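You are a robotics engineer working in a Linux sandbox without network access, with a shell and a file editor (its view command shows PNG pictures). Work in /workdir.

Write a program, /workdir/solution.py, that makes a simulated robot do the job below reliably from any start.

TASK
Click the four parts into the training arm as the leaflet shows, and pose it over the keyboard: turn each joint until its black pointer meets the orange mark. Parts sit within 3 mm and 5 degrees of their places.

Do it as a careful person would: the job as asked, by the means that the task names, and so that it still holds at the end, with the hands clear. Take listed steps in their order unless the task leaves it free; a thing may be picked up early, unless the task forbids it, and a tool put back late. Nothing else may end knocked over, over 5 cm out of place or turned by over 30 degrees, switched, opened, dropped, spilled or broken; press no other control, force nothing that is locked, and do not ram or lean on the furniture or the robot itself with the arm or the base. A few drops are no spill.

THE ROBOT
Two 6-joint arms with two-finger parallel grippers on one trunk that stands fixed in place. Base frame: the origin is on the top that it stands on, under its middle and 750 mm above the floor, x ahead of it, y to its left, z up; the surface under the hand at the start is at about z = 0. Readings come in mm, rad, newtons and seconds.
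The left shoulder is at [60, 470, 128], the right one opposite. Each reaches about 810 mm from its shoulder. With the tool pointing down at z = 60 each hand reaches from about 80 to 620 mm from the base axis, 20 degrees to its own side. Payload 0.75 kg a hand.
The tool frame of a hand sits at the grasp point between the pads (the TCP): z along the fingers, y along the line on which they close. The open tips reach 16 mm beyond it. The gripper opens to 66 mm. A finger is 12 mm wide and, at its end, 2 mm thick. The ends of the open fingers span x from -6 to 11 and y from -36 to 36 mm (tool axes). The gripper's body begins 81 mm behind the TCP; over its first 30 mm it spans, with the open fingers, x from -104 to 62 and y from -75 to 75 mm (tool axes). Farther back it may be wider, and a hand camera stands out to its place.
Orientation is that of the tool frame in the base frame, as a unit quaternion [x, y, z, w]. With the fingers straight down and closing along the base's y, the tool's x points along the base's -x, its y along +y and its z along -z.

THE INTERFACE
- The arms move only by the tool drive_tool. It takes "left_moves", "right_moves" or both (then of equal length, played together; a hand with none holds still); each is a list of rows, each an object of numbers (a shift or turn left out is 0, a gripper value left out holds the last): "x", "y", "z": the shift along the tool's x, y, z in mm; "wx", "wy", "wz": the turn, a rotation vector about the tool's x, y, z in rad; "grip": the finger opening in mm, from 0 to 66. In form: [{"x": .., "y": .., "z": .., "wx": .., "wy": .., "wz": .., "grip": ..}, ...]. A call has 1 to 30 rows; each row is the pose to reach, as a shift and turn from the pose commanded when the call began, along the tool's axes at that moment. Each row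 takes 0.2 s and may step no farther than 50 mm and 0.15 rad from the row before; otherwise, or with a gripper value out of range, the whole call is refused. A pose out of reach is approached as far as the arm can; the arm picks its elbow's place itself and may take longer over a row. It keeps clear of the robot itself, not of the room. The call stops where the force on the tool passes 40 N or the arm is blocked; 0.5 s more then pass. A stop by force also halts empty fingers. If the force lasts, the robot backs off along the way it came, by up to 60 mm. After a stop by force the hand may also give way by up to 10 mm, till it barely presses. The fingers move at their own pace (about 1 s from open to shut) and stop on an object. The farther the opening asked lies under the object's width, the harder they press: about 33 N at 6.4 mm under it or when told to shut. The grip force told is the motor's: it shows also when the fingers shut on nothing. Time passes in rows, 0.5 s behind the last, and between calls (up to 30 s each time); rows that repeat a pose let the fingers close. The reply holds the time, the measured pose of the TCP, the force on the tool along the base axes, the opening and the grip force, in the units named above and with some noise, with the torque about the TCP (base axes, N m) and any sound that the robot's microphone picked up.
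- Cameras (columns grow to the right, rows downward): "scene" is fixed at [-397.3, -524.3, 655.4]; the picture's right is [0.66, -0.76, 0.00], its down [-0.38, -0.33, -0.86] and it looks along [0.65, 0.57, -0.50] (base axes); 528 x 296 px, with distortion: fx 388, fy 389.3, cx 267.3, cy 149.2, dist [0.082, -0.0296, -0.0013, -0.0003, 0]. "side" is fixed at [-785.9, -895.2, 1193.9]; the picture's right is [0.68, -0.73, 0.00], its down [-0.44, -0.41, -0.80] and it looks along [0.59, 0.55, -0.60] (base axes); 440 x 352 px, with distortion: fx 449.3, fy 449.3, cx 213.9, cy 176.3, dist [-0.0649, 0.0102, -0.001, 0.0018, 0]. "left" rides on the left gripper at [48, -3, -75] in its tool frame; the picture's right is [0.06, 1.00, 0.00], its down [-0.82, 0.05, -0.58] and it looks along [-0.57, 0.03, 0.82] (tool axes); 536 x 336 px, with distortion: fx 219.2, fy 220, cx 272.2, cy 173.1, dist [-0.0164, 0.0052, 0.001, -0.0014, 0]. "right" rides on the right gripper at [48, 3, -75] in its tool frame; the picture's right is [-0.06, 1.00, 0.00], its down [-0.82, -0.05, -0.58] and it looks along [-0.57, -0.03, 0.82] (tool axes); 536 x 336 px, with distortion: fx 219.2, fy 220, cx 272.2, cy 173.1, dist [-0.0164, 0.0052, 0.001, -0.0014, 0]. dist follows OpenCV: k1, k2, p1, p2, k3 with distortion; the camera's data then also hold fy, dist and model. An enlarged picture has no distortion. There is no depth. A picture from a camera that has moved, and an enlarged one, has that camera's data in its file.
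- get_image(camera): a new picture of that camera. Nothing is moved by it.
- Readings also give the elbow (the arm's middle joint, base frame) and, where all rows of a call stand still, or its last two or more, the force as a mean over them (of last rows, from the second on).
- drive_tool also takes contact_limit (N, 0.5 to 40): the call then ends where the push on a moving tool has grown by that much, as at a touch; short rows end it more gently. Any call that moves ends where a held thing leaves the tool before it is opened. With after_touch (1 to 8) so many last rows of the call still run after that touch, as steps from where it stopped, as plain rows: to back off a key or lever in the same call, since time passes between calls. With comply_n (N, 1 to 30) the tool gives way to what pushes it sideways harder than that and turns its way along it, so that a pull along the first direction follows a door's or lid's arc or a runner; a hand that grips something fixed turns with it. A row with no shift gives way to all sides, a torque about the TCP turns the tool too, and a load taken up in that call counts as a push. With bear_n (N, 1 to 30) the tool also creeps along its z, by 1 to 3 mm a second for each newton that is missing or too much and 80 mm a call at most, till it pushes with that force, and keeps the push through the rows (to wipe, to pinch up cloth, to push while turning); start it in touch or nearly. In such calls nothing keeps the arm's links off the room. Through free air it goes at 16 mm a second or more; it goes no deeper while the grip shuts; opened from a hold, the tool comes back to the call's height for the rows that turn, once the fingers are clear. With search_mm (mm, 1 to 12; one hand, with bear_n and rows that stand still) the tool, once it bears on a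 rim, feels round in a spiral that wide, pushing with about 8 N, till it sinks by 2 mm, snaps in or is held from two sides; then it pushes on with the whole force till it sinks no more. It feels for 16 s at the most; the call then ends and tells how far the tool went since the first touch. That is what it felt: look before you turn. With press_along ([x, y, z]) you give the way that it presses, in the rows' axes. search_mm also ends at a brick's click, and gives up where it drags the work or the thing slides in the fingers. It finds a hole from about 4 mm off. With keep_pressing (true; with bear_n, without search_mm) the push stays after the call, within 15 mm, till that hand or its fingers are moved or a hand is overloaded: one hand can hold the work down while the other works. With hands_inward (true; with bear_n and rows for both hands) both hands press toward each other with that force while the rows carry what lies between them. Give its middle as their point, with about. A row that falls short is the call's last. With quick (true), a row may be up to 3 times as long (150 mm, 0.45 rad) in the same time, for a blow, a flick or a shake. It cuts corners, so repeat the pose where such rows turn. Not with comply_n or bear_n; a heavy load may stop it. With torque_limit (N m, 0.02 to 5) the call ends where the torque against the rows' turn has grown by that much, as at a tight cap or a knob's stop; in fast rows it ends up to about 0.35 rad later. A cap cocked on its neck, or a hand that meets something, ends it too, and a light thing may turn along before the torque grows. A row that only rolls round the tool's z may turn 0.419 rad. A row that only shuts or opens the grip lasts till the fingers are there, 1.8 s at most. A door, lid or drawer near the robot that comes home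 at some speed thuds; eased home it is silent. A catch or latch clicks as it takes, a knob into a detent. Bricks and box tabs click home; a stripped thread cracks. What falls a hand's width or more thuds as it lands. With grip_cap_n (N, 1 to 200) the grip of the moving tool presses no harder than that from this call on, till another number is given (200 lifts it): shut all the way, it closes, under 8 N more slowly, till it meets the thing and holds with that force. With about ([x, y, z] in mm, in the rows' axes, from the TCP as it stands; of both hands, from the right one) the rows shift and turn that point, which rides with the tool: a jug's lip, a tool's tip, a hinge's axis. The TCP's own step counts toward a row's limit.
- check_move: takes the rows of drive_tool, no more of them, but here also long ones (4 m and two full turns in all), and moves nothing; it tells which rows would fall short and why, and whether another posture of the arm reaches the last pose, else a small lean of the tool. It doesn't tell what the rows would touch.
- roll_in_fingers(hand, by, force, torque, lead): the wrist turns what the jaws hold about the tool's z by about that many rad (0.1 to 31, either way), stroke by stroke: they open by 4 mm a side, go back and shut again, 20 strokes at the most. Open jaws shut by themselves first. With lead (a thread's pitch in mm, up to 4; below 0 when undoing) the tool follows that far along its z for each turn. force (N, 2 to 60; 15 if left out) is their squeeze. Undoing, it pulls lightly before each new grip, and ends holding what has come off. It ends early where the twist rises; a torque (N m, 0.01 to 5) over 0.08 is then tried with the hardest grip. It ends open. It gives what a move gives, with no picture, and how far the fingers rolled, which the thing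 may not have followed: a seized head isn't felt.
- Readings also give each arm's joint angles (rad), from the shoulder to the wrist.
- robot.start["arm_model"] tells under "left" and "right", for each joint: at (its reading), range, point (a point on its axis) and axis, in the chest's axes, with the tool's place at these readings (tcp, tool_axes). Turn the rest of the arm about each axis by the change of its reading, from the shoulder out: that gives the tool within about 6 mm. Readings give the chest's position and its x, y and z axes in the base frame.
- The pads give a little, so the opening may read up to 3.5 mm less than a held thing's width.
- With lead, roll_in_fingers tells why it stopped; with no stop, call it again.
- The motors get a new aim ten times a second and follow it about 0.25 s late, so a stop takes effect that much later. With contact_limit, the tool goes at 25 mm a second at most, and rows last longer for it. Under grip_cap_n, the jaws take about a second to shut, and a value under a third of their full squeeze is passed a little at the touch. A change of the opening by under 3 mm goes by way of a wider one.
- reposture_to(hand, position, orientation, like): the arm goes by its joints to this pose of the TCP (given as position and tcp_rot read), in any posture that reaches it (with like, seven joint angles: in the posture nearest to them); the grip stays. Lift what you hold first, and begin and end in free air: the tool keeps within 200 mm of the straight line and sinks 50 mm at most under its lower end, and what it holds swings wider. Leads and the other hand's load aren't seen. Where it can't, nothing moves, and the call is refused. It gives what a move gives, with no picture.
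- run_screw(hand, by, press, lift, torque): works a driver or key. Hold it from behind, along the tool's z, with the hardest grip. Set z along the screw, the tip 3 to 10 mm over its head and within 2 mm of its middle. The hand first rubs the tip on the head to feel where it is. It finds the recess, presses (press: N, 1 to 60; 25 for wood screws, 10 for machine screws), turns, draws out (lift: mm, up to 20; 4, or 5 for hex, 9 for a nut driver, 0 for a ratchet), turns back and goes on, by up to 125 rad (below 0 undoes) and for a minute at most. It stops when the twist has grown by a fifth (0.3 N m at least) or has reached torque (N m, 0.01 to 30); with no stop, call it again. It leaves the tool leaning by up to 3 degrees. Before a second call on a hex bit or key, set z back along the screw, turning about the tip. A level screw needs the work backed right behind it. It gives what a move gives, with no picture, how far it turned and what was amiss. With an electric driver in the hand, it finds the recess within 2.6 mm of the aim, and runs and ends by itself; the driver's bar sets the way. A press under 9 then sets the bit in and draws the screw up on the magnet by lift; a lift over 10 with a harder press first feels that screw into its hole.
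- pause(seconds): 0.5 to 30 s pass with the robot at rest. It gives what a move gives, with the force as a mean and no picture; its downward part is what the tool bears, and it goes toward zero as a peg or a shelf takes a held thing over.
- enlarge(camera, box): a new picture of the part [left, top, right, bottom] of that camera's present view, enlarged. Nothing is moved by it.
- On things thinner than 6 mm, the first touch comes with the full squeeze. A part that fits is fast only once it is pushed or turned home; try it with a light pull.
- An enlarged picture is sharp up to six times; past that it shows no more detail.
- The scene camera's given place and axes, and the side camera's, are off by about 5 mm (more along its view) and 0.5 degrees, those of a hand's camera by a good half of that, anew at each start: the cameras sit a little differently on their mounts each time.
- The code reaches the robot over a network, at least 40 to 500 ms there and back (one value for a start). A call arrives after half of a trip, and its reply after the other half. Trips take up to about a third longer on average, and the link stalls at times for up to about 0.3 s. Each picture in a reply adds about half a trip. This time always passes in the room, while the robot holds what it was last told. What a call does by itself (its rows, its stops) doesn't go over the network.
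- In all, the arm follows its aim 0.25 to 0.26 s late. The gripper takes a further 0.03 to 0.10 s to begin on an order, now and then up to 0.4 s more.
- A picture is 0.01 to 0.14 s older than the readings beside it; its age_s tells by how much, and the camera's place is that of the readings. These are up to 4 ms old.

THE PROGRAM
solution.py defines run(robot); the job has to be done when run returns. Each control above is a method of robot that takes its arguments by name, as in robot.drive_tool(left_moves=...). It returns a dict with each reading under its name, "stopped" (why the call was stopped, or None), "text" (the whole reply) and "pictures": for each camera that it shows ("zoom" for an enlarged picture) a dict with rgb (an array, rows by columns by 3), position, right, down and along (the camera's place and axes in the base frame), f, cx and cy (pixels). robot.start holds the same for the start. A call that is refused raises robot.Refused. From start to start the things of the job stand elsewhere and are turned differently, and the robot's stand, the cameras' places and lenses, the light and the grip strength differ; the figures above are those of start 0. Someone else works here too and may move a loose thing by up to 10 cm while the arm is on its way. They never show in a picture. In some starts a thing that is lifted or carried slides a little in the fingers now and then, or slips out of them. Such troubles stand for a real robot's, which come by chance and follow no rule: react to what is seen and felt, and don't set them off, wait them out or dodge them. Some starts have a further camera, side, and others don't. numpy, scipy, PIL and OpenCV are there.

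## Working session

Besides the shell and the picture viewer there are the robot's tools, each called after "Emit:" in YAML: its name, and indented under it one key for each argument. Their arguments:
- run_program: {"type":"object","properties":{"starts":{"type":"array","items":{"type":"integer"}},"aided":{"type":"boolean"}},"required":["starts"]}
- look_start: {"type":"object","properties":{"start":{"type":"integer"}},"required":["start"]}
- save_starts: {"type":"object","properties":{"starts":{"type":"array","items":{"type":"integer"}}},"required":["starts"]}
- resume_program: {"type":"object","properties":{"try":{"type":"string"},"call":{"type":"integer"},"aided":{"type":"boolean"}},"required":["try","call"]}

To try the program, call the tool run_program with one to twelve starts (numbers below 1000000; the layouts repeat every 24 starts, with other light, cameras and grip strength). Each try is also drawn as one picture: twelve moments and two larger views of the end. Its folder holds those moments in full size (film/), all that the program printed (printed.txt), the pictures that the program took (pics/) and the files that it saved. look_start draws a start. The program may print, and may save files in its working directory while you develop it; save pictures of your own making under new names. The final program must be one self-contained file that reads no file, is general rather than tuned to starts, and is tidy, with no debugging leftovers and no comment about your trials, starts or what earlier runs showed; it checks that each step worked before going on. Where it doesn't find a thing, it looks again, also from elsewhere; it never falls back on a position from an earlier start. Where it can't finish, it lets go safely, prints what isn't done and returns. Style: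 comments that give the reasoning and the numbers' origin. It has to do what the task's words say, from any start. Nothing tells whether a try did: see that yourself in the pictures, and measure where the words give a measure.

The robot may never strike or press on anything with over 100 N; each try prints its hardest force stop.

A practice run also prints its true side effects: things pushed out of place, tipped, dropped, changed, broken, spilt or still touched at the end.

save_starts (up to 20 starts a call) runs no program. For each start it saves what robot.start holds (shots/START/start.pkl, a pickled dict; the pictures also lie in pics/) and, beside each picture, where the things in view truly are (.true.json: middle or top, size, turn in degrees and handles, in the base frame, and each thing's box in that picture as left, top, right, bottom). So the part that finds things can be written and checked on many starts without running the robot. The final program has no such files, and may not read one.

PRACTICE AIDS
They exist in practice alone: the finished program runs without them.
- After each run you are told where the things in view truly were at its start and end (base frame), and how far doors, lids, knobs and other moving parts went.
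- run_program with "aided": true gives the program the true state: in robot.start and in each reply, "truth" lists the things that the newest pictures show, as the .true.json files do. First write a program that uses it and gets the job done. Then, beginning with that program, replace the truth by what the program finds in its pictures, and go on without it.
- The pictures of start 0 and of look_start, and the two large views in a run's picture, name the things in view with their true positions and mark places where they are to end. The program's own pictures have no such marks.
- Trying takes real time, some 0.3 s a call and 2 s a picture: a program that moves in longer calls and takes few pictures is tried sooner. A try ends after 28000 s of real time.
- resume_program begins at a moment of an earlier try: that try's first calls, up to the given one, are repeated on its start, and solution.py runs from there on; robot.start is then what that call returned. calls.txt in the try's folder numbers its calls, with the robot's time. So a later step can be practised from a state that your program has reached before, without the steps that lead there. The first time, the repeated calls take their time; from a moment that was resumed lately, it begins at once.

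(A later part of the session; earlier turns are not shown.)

View /workdir/v/a.png

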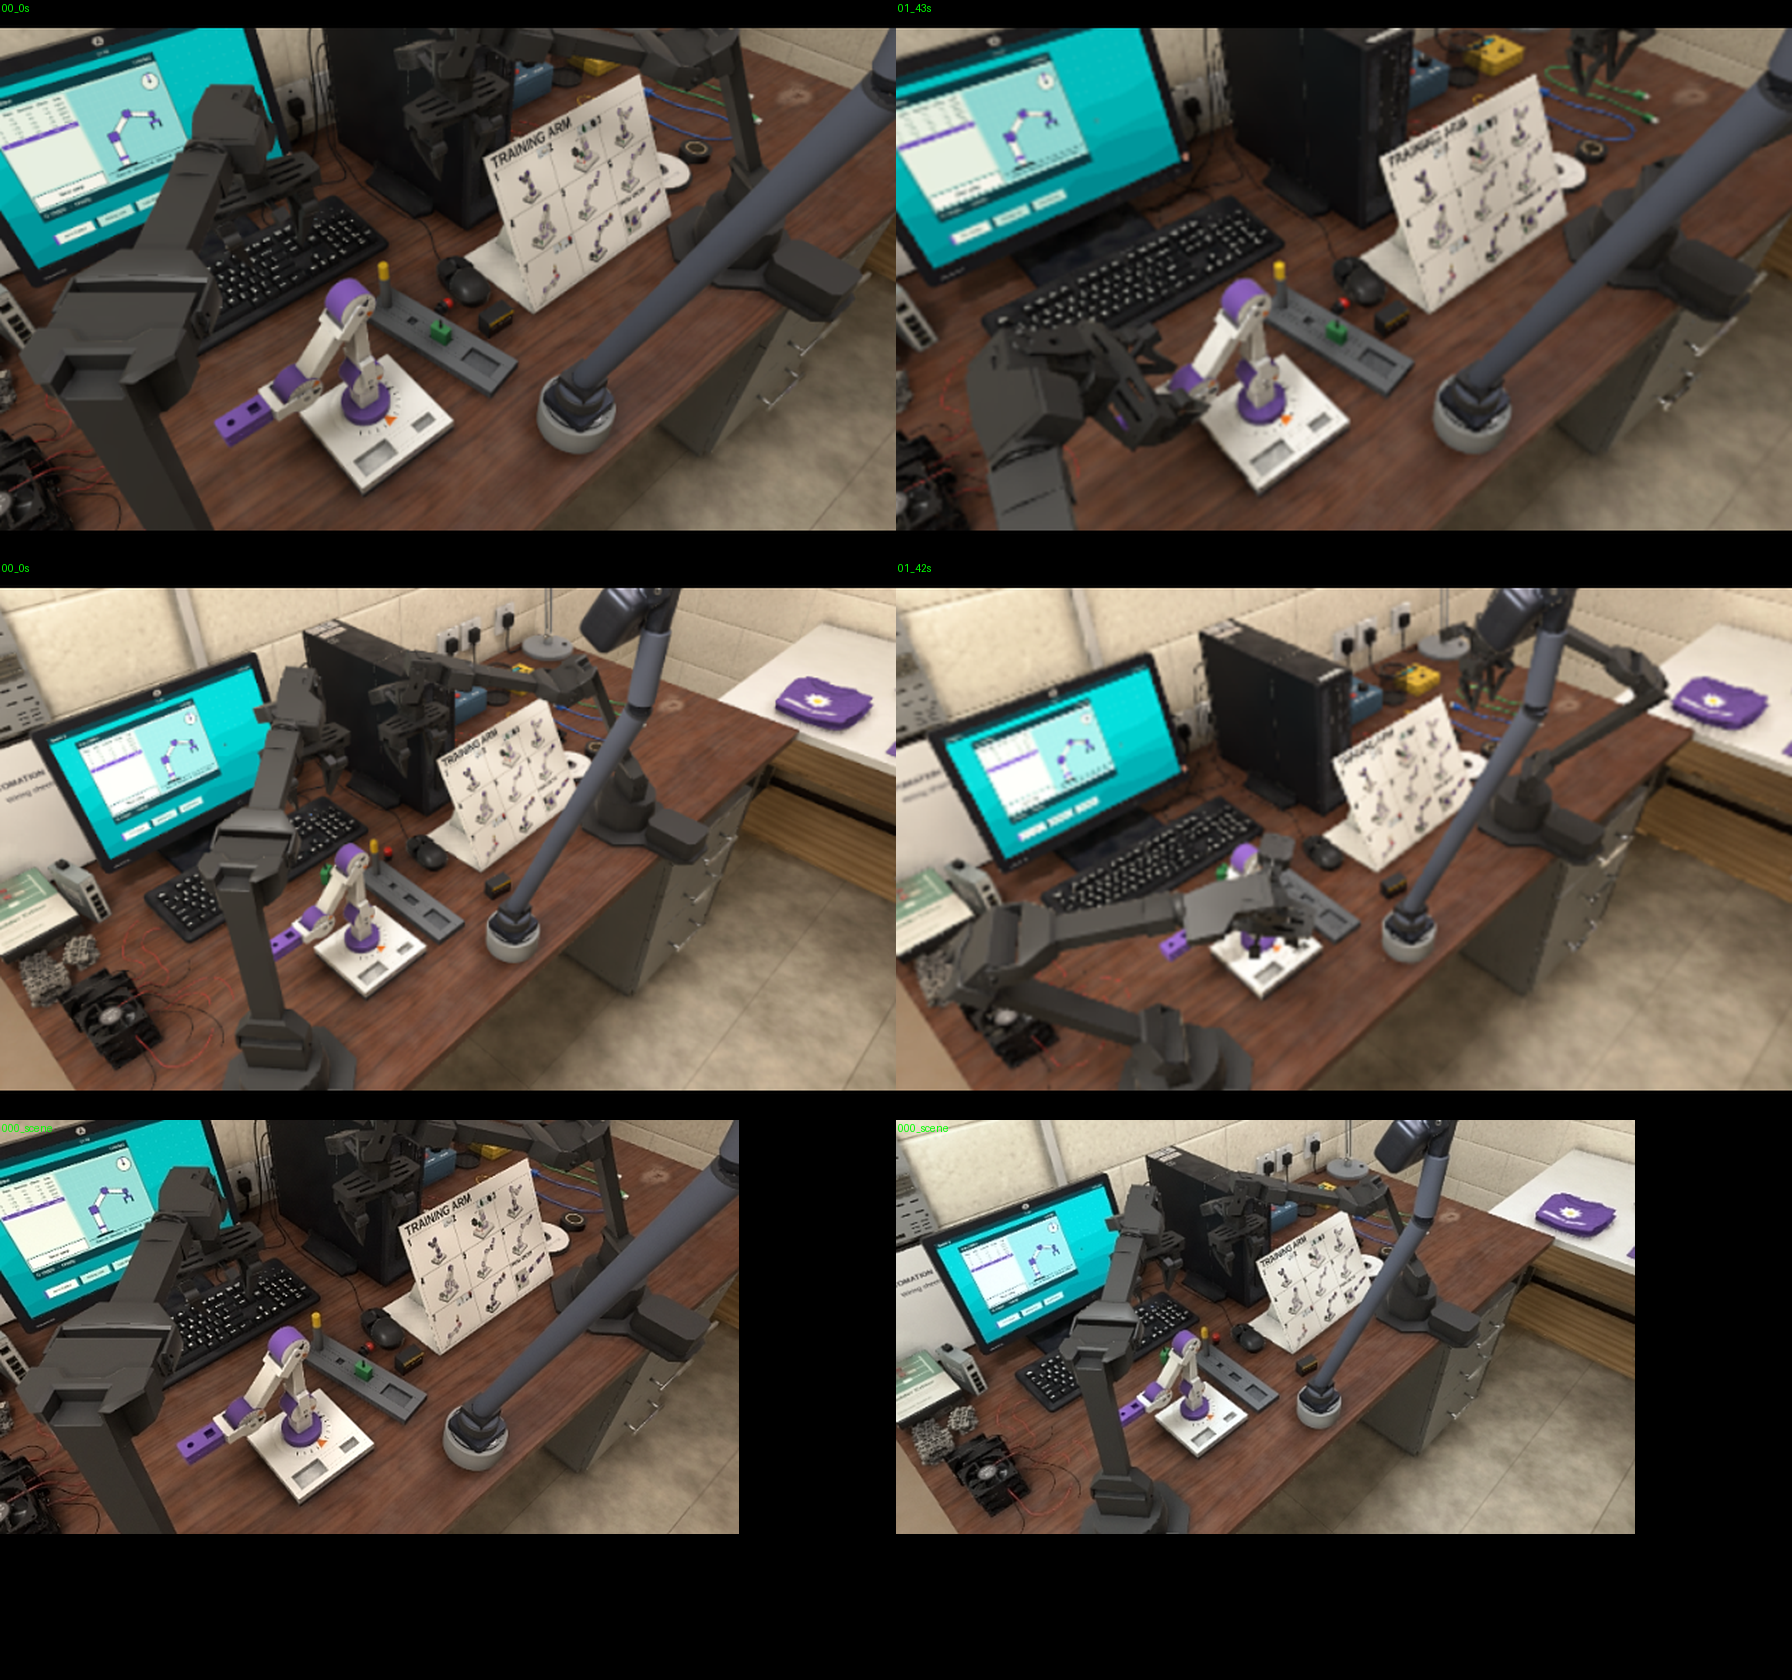

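```bash
cd /workdir && cat > q31.py <<'EOF'
import cv2,glob,numpy as np
def reg(a,b,box):
    x0,y0,x1,y1=box
    A=cv2.GaussianBlur(a,(0,0),1.2)[y0:y1,x0:x1]; B=cv2.GaussianBlur(b,(0,0),1.2)
    W=np.float32([[1,0,x0],[0,1,y0]])
    try:
        cc,W=cv2.findTransformECC(A,B,W,cv2.MOTION_TRANSLATION); return '%5.2f %5.2f (%.2f)'%(W[0,2]-x0,W[1,2]-y0,cc)
    except Exception as e: return 'hidden'
for s,box,ref in ((3021,(375,80,465,150),(385,260,440,305)),(3016,(335,115,400,165),(345,240,385,270))):
    F=sorted(glob.glob('runs/070_start%d/film/*.png'%s)); I=[np.float32(cv2.imread(f,0)) for f in F]
    print(s,I[0].shape)
    for f,i in zip(F,I): print('  ',f.split('/')[-1],'leaflet',reg(I[0],i,box),' mast foot',reg(I[0],i,ref))
EOF
python3 q31.py
```

```text
3021 (400, 640)
   00_0s.png leaflet -0.05  0.02 (1.00)  mast foot  0.02 -0.07 (1.00)
   01_43s.png leaflet -0.12 -0.07 (0.92)  mast foot  0.15 -0.23 (0.99)
   02_79s.png leaflet -0.12 -0.07 (0.92)  mast foot  0.18 -0.17 (0.99)
   03_125s.png leaflet -0.12 -0.07 (0.92)  mast foot  0.12 -0.22 (0.99)
   04_183s.png leaflet  0.67 -1.22 (0.75)  mast foot  0.13 -0.25 (0.99)
   05_256s.png leaflet  0.04 -0.17 (0.89)  mast foot  0.18 -0.21 (0.99)
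   06_398s.png leaflet -0.13 -0.09 (0.92)  mast foot  0.15 -0.18 (0.99)
   07_552s.png leaflet -0.13 -0.09 (0.92)  mast foot  0.23 -0.21 (0.99)
   08_717s.png leaflet -0.13 -0.09 (0.92)  mast foot  0.14 -0.14 (0.99)
   09_841s.png leaflet -0.13 -0.09 (0.92)  mast foot  0.13 -0.17 (0.99)
   10_987s.png leaflet -0.13 -0.10 (0.92)  mast foot  0.17 -0.18 (0.99)
   11_1104s.png leaflet -0.14 -0.14 (0.92)  mast foot  0.06 -0.08 (1.00)
3016 (400, 640)
   00_0s.png leaflet -0.04  0.03 (1.00)  mast foot -0.02 -0.04 (1.00)
   01_42s.png leaflet -0.09 -0.12 (0.94)  mast foot -0.02  0.05 (0.98)
   02_72s.png leaflet -0.09 -0.10 (0.94)  mast foot -0.03  0.02 (0.98)
   03_110s.png leaflet -0.09 -0.10 (0.94)  mast foot -0.01  0.05 (0.98)
   04_158s.png leaflet -0.09 -0.09 (0.94)  mast foot -0.02  0.03 (0.98)
   05_204s.png leaflet -0.09 -0.09 (0.94)  mast foot -0.01  0.07 (0.98)
   06_291s.png leaflet -0.09 -0.12 (0.94)  mast foot  0.03  0.22 (0.91)
   07_366s.png leaflet  0.40 -0.81 (0.90)  mast foot -0.94  1.12 (0.83)
   08_511s.png leaflet -0.09 -0.12 (0.94)  mast foot  0.03  0.20 (0.91)
   09_707s.png leaflet -0.09 -0.10 (0.94)  mast foot  0.06  0.26 (0.91)
   10_790s.png leaflet -0.09 -0.12 (0.94)  mast foot  0.03  0.20 (0.91)
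   11_922s.png leaflet -0.05 -0.12 (0.94)  mast foot  0.08  0.18 (0.91)
```

View /workdir/runs/070_start3020/film.png

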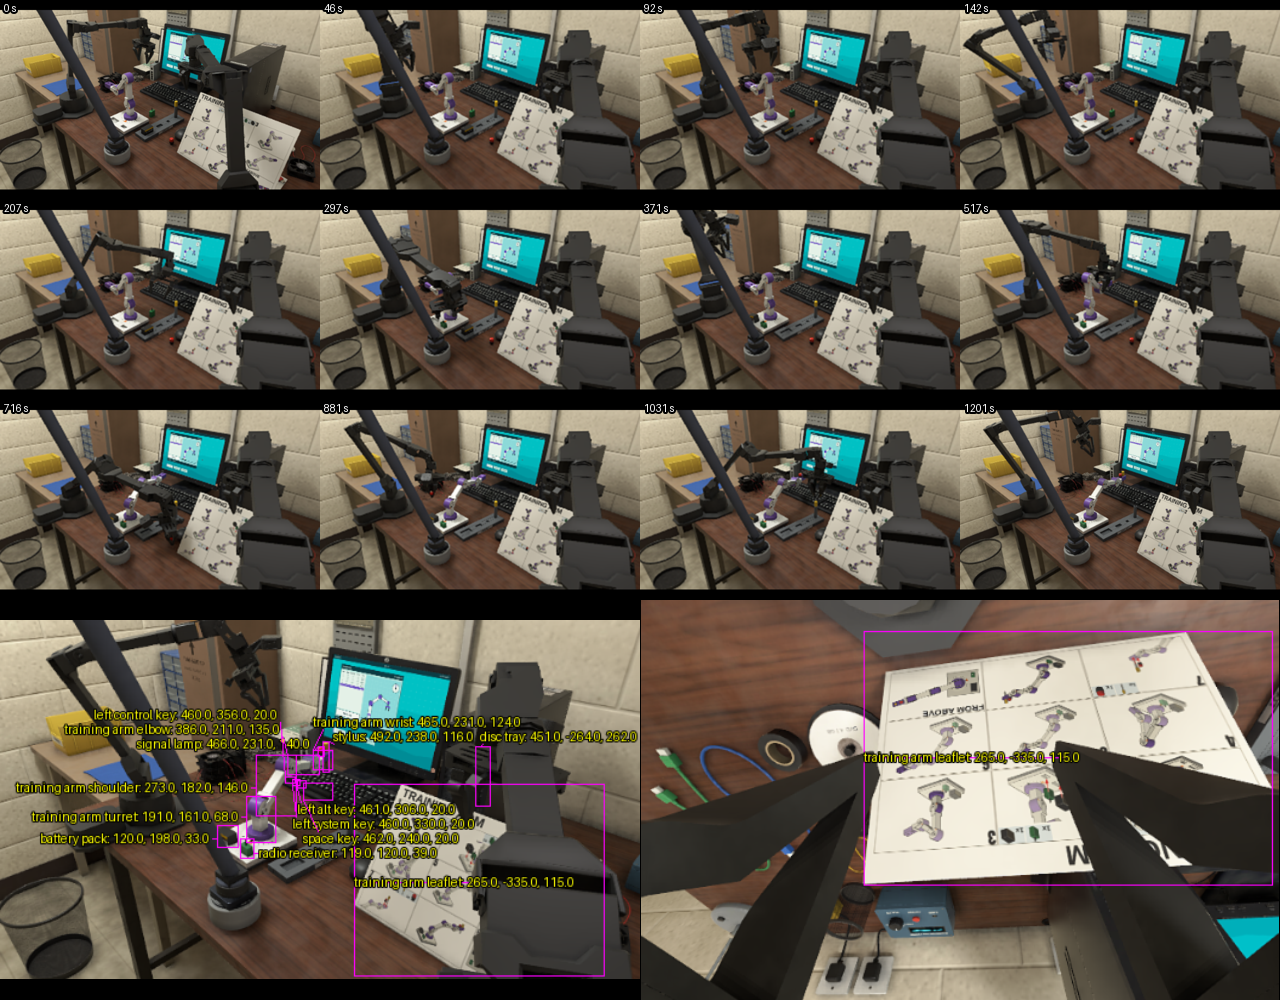

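```bash
cd /workdir && grep -oh '"name": "training arm turret"[^}]*}' shots/3020/pics/*.true.json | cut -c1-220; cat runs/070_start30*/calls.txt | cut -d' ' -f4- | sort | uniq -c; for d in runs/070_start30*; do echo $d $(grep pause $d/calls.txt | tr '\n' ';'); done; for d in runs/067_start30*; do echo $d $(grep pause $d/calls.txt | tr '\n' ';'); done
```

```text
   3855 drive_tool
   1091 enlarge
     22 get_image
      7 pause
runs/070_start3012
runs/070_start3014 126 293.3 s pause;
runs/070_start3015
runs/070_start3016 166 352.6 s pause;
runs/070_start3017
runs/070_start3018
runs/070_start3019
runs/070_start3020 130 332.4 s pause;132 334.9 s pause;179 457.8 s pause;342 780.4 s pause;
runs/070_start3021 190 421.1 s pause;
runs/070_start3022
runs/070_start3023
runs/067_start3000
runs/067_start3001 107 310.5 s pause;
runs/067_start3002
runs/067_start3003
runs/067_start3004
runs/067_start3005 151 429.9 s pause;
runs/067_start3006 139 342.4 s pause;190 478.4 s pause;
runs/067_start3007
runs/067_start3008 180 471.6 s pause;
runs/067_start3009
runs/067_start3010
```

```bash
cd /workdir && ls runs/070_start3020/pics | sed -n '8,20p'; cat runs/070_start3020/pics/*_zoom.json | head -c 500; echo; sed -n '112,150p' runs/070_start3020/calls.txt | tr '\n' ';'; echo; sed -n '160,200p' runs/070_start3020/calls.txt | tr '\n' ';'; echo;  sed -n '320,350p' runs/070_start3020/calls.txt | tr '\n' ';'; cat mont.py
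```

```text
000_side.png
001_left.json
001_left.png
002_right.json
002_right.png
007_zoom.json
007_zoom.png
011_zoom.json
011_zoom.png
014_zoom.json
014_zoom.png
017_zoom.json
017_zoom.png
{"position": [380.2, 308.0, 391.2], "right": [0.5526, -0.8333, -0.0167], "down": [-0.5175, -0.3588, 0.7768], "along": [-0.6533, -0.4205, -0.6295], "f": 277.8, "cx": 270.2, "cy": 222.8, "age_s": 0.086}{"position": [-3.5, 143.5, 393.1], "right": [-0.3216, 0.9466, -0.023], "down": [0.587, 0.2183, 0.7796], "along": [0.743, 0.2372, -0.6258], "f": 277.8, "cx": 269.5, "cy": 222.8, "age_s": 0.109}{"position": [34.7, 340.4, 390.4], "right": [0.836, 0.5485, -0.0142], "down": [0.3534, -0.5185, 0.7786], "al
112 295.4 s drive_tool;113 297.1 s drive_tool;114 297.6 s enlarge;115 302.8 s drive_tool;116 306.5 s drive_tool;117 307.8 s drive_tool;118 308.3 s enlarge;119 310.4 s drive_tool;120 311.8 s drive_tool;121 313.8 s drive_tool;122 315.1 s drive_tool;123 317.1 s drive_tool;124 318.4 s drive_tool;125 320.1 s drive_tool;126 323.3 s drive_tool;127 323.7 s enlarge;128 328.9 s drive_tool;129 330.9 s drive_tool;130 332.4 s pause;131 333.5 s drive_tool;132 334.9 s pause;133 337.2 s drive_tool;134 342.8 s drive_tool;135 345.2 s drive_tool;136 345.6 s enlarge;137 350.7 s drive_tool;138 353.0 s drive_tool;139 353.5 s enlarge;140 358.7 s drive_tool;141 363.6 s drive_tool;142 365.1 s drive_tool;143 365.5 s enlarge;144 370.6 s drive_tool;145 372.8 s drive_tool;146 373.2 s enlarge;147 376.8 s drive_tool;148 377.2 s enlarge;149 381.7 s drive_tool;150 382.1 s enlarge;
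160 409.9 s drive_tool;161 411.8 s drive_tool;162 413.9 s drive_tool;163 416.8 s drive_tool;164 417.4 s enlarge;165 419.7 s drive_tool;166 420.1 s enlarge;167 422.8 s drive_tool;168 424.3 s drive_tool;169 426.1 s drive_tool;170 427.9 s drive_tool;171 438.8 s drive_tool;172 440.4 s drive_tool;173 442.5 s drive_tool;174 447.6 s drive_tool;175 450.9 s drive_tool;176 451.4 s enlarge;177 455.6 s drive_tool;178 456.1 s enlarge;179 457.8 s pause;180 460.7 s drive_tool;181 461.1 s enlarge;182 466.0 s drive_tool;183 466.4 s enlarge;184 469.4 s drive_tool;185 469.8 s enlarge;186 474.9 s drive_tool;187 476.8 s drive_tool;188 477.3 s enlarge;189 482.6 s drive_tool;190 486.9 s drive_tool;191 487.4 s enlarge;192 491.6 s drive_tool;193 492.0 s enlarge;194 497.6 s drive_tool;195 500.7 s drive_tool;196 502.0 s drive_tool;197 503.4 s drive_tool;198 504.7 s drive_tool;199 506.7 s drive_tool;200 508.0 s drive_tool;
320 747.1 s drive_tool;321 748.4 s drive_tool;322 749.8 s drive_tool;323 751.1 s drive_tool;324 752.7 s drive_tool;325 754.2 s drive_tool;326 756.0 s drive_tool;327 757.9 s drive_tool;328 759.5 s drive_tool;329 761.0 s drive_tool;330 762.5 s drive_tool;331 764.1 s drive_tool;332 764.5 s enlarge;333 766.5 s drive_tool;334 768.3 s drive_tool;335 770.0 s drive_tool;336 771.8 s drive_tool;337 773.7 s drive_tool;338 775.3 s drive_tool;339 775.7 s enlarge;340 778.1 s drive_tool;341 778.6 s enlarge;342 780.4 s pause;343 780.8 s enlarge;344 786.5 s drive_tool;345 789.3 s drive_tool;346 789.8 s enlarge;347 793.1 s drive_tool;348 794.5 s drive_tool;349 795.8 s drive_tool;350 797.2 s drive_tool;import sys,glob
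from PIL import Image, ImageDraw
# usage: mont.py out cols scale files...
out,cols,sc=sys.argv[1],int(sys.argv[2]),float(sys.argv[3])
fs=sys.argv[4:]
ims=[Image.open(f).convert('RGB') for f in fs]
w=int(max(i.width for i in ims)*sc);h=int(max(i.height for i in ims)*sc)
W=Image.new('RGB',(w*cols,h*((len(ims)+cols-1)//cols)))
for k,(im,f) in enumerate(zip(ims,fs)):
    im=im.resize((int(im.width*sc),int(im.height*sc)),Image.LANCZOS)
    ImageDraw.Draw(im).text((2,2),f.split('/')[-1][:-4],fill=(0,255,0))
    W.paste(im,((k%cols)*w,(k//cols)*h))
W.save(out)
```

```bash
cd /workdir && cat > pc.py <<'EOF'
import sys,glob,subprocess
# pc.py out cols scale run:first-last ...
fs=[]
for a in sys.argv[4:]:
    run,r=a.split(':'); lo,hi=map(int,r.split('-'))
    calls=[int(l.split()[0]) for l in open('runs/%s/calls.txt'%run) if 'enlarge' in l]
    P=sorted(glob.glob('runs/%s/pics/*_zoom.png'%run),key=lambda f:int(f.split('/')[-1].split('_')[0]))
    sel=[(c,p) for c,p in zip(calls,P) if lo<=c<=hi]; print(run,len(calls),len(P),[(c,p.split('/')[-1][:-9]) for c,p in sel]); fs+=[p for _,p in sel]
subprocess.run(['python3','mont.py']+sys.argv[1:4]+fs)
EOF
python3 pc.py v/a.png 4 .7 070_start3020:118-139 070_start3020:148-192 070_start3020:332-346
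```

```text
070_start3020 120 120 [(118, '148'), (127, '158'), (136, '168'), (139, '172')]
070_start3020 120 120 [(148, '182'), (150, '184'), (153, '188'), (157, '192'), (164, '200'), (166, '202'), (176, '213'), (178, '215'), (181, '218'), (183, '221'), (185, '223'), (188, '226'), (191, '229')]
070_start3020 120 120 [(332, '379'), (339, '386'), (341, '388'), (343, '390'), (346, '393')]
```

View /workdir/v/a.png

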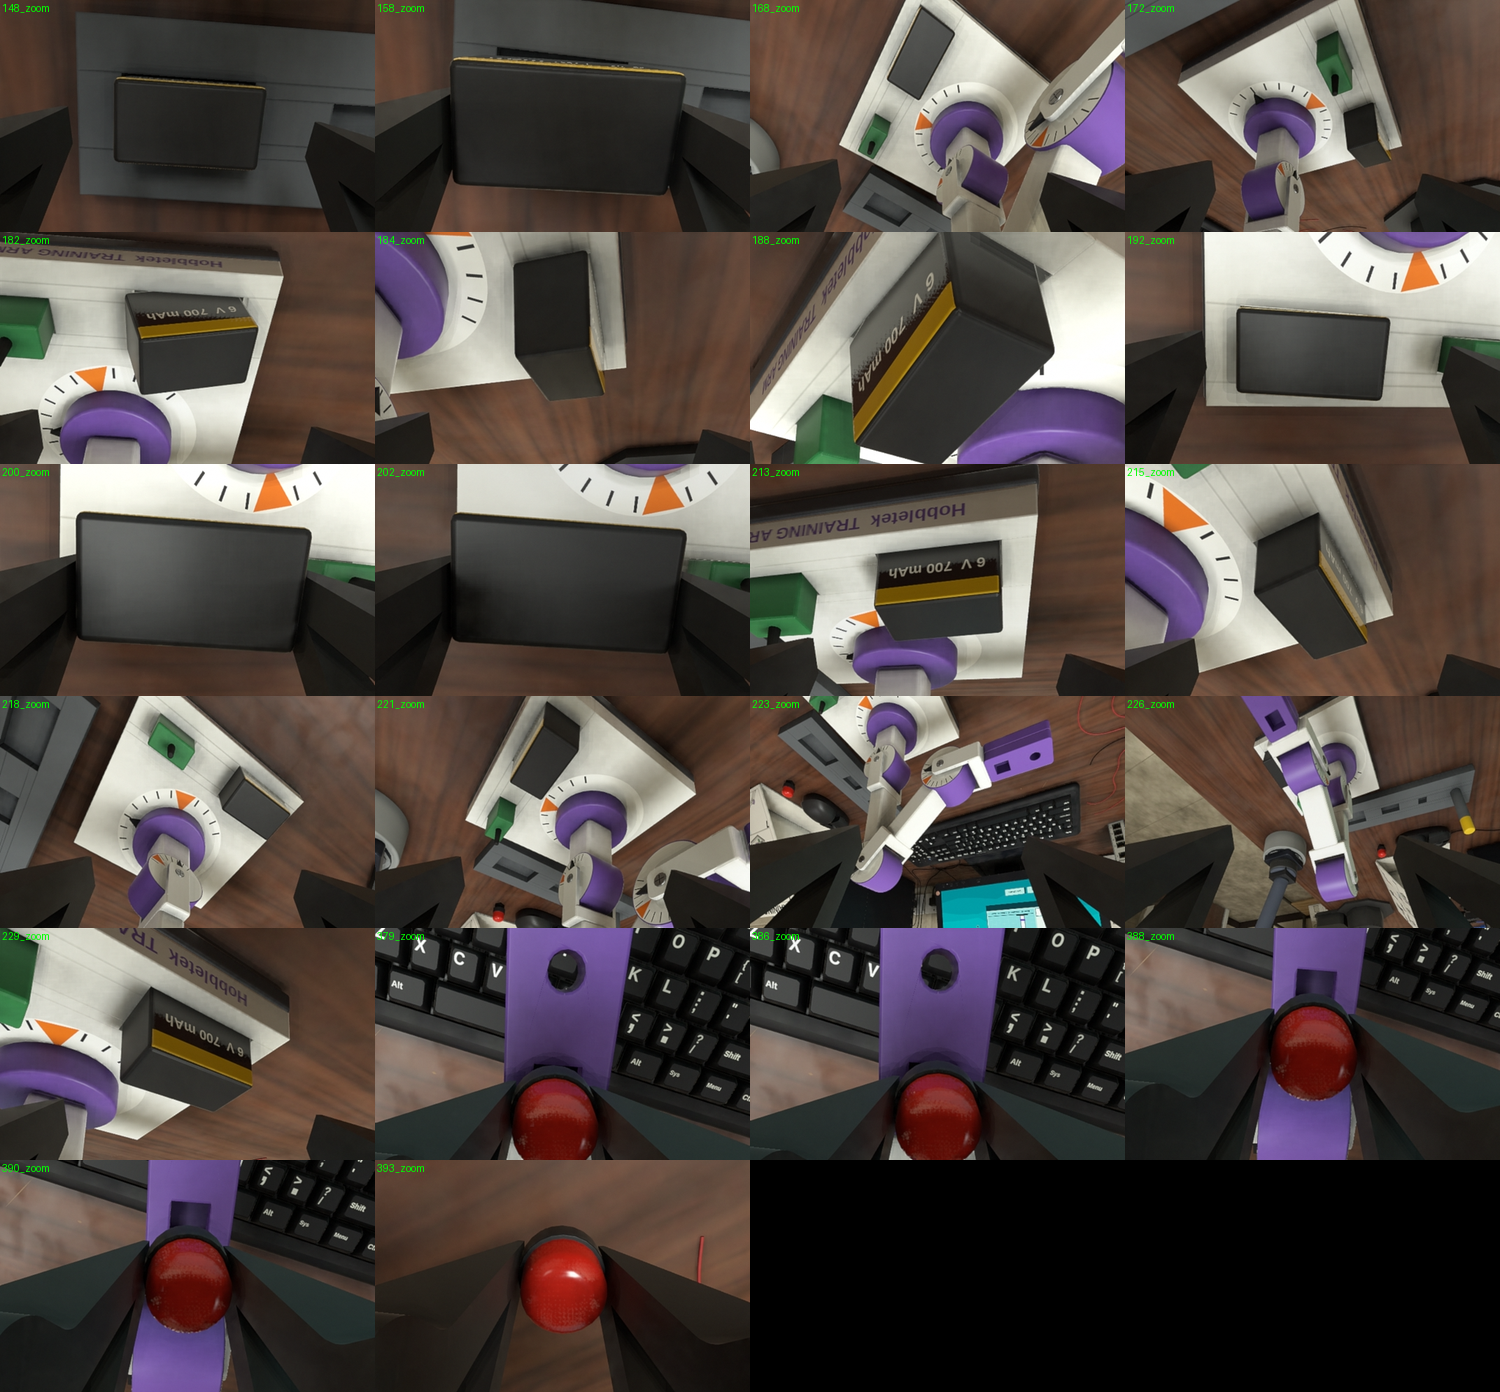

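```bash
cd /workdir && python3 pc.py v/a.png 6 .5 070_start3014:112-150 070_start3016:150-195 070_start3021:170-215; sed -n '116,128p' runs/070_start3014/calls.txt | tr '\n' ';'; echo; sed -n '154,168p' runs/070_start3016/calls.txt | tr '\n' ';'; echo; sed -n '172,192p' runs/070_start3021/calls.txt | tr '\n' ';'
```

```text
070_start3014 102 102 [(116, '147'), (125, '157'), (128, '160'), (131, '164'), (141, '175'), (144, '178'), (146, '181'), (150, '185')]
070_start3016 106 106 [(150, '183'), (154, '188'), (164, '199'), (168, '203'), (171, '206'), (173, '209'), (177, '213'), (179, '215'), (183, '220'), (187, '224'), (191, '229')]
070_start3021 124 124 [(172, '209'), (176, '213'), (180, '218'), (187, '225'), (194, '233'), (197, '236'), (201, '241'), (203, '243'), (205, '245'), (208, '248'), (210, '251'), (214, '255')]
116 276.7 s enlarge;117 278.9 s drive_tool;118 280.3 s drive_tool;119 282.4 s drive_tool;120 283.9 s drive_tool;121 285.6 s drive_tool;122 286.8 s drive_tool;123 288.3 s drive_tool;124 291.3 s drive_tool;125 291.6 s enlarge;126 293.3 s pause;127 295.4 s drive_tool;128 295.7 s enlarge;
154 332.5 s enlarge;155 334.4 s drive_tool;156 335.5 s drive_tool;157 336.6 s drive_tool;158 338.2 s drive_tool;159 339.3 s drive_tool;160 341.0 s drive_tool;161 342.1 s drive_tool;162 343.5 s drive_tool;163 346.8 s drive_tool;164 347.0 s enlarge;165 351.4 s drive_tool;166 352.6 s pause;167 356.6 s drive_tool;168 356.8 s enlarge;
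172 378.0 s enlarge;173 383.8 s drive_tool;174 388.3 s drive_tool;175 391.1 s drive_tool;176 391.3 s enlarge;177 396.9 s drive_tool;178 397.9 s drive_tool;179 399.1 s drive_tool;180 399.3 s enlarge;181 401.1 s drive_tool;182 402.4 s drive_tool;183 404.2 s drive_tool;184 405.9 s drive_tool;185 407.7 s drive_tool;186 410.6 s drive_tool;187 410.8 s enlarge;188 415.8 s drive_tool;189 419.9 s drive_tool;190 421.1 s pause;191 422.9 s drive_tool;192 428.4 s drive_tool;
```

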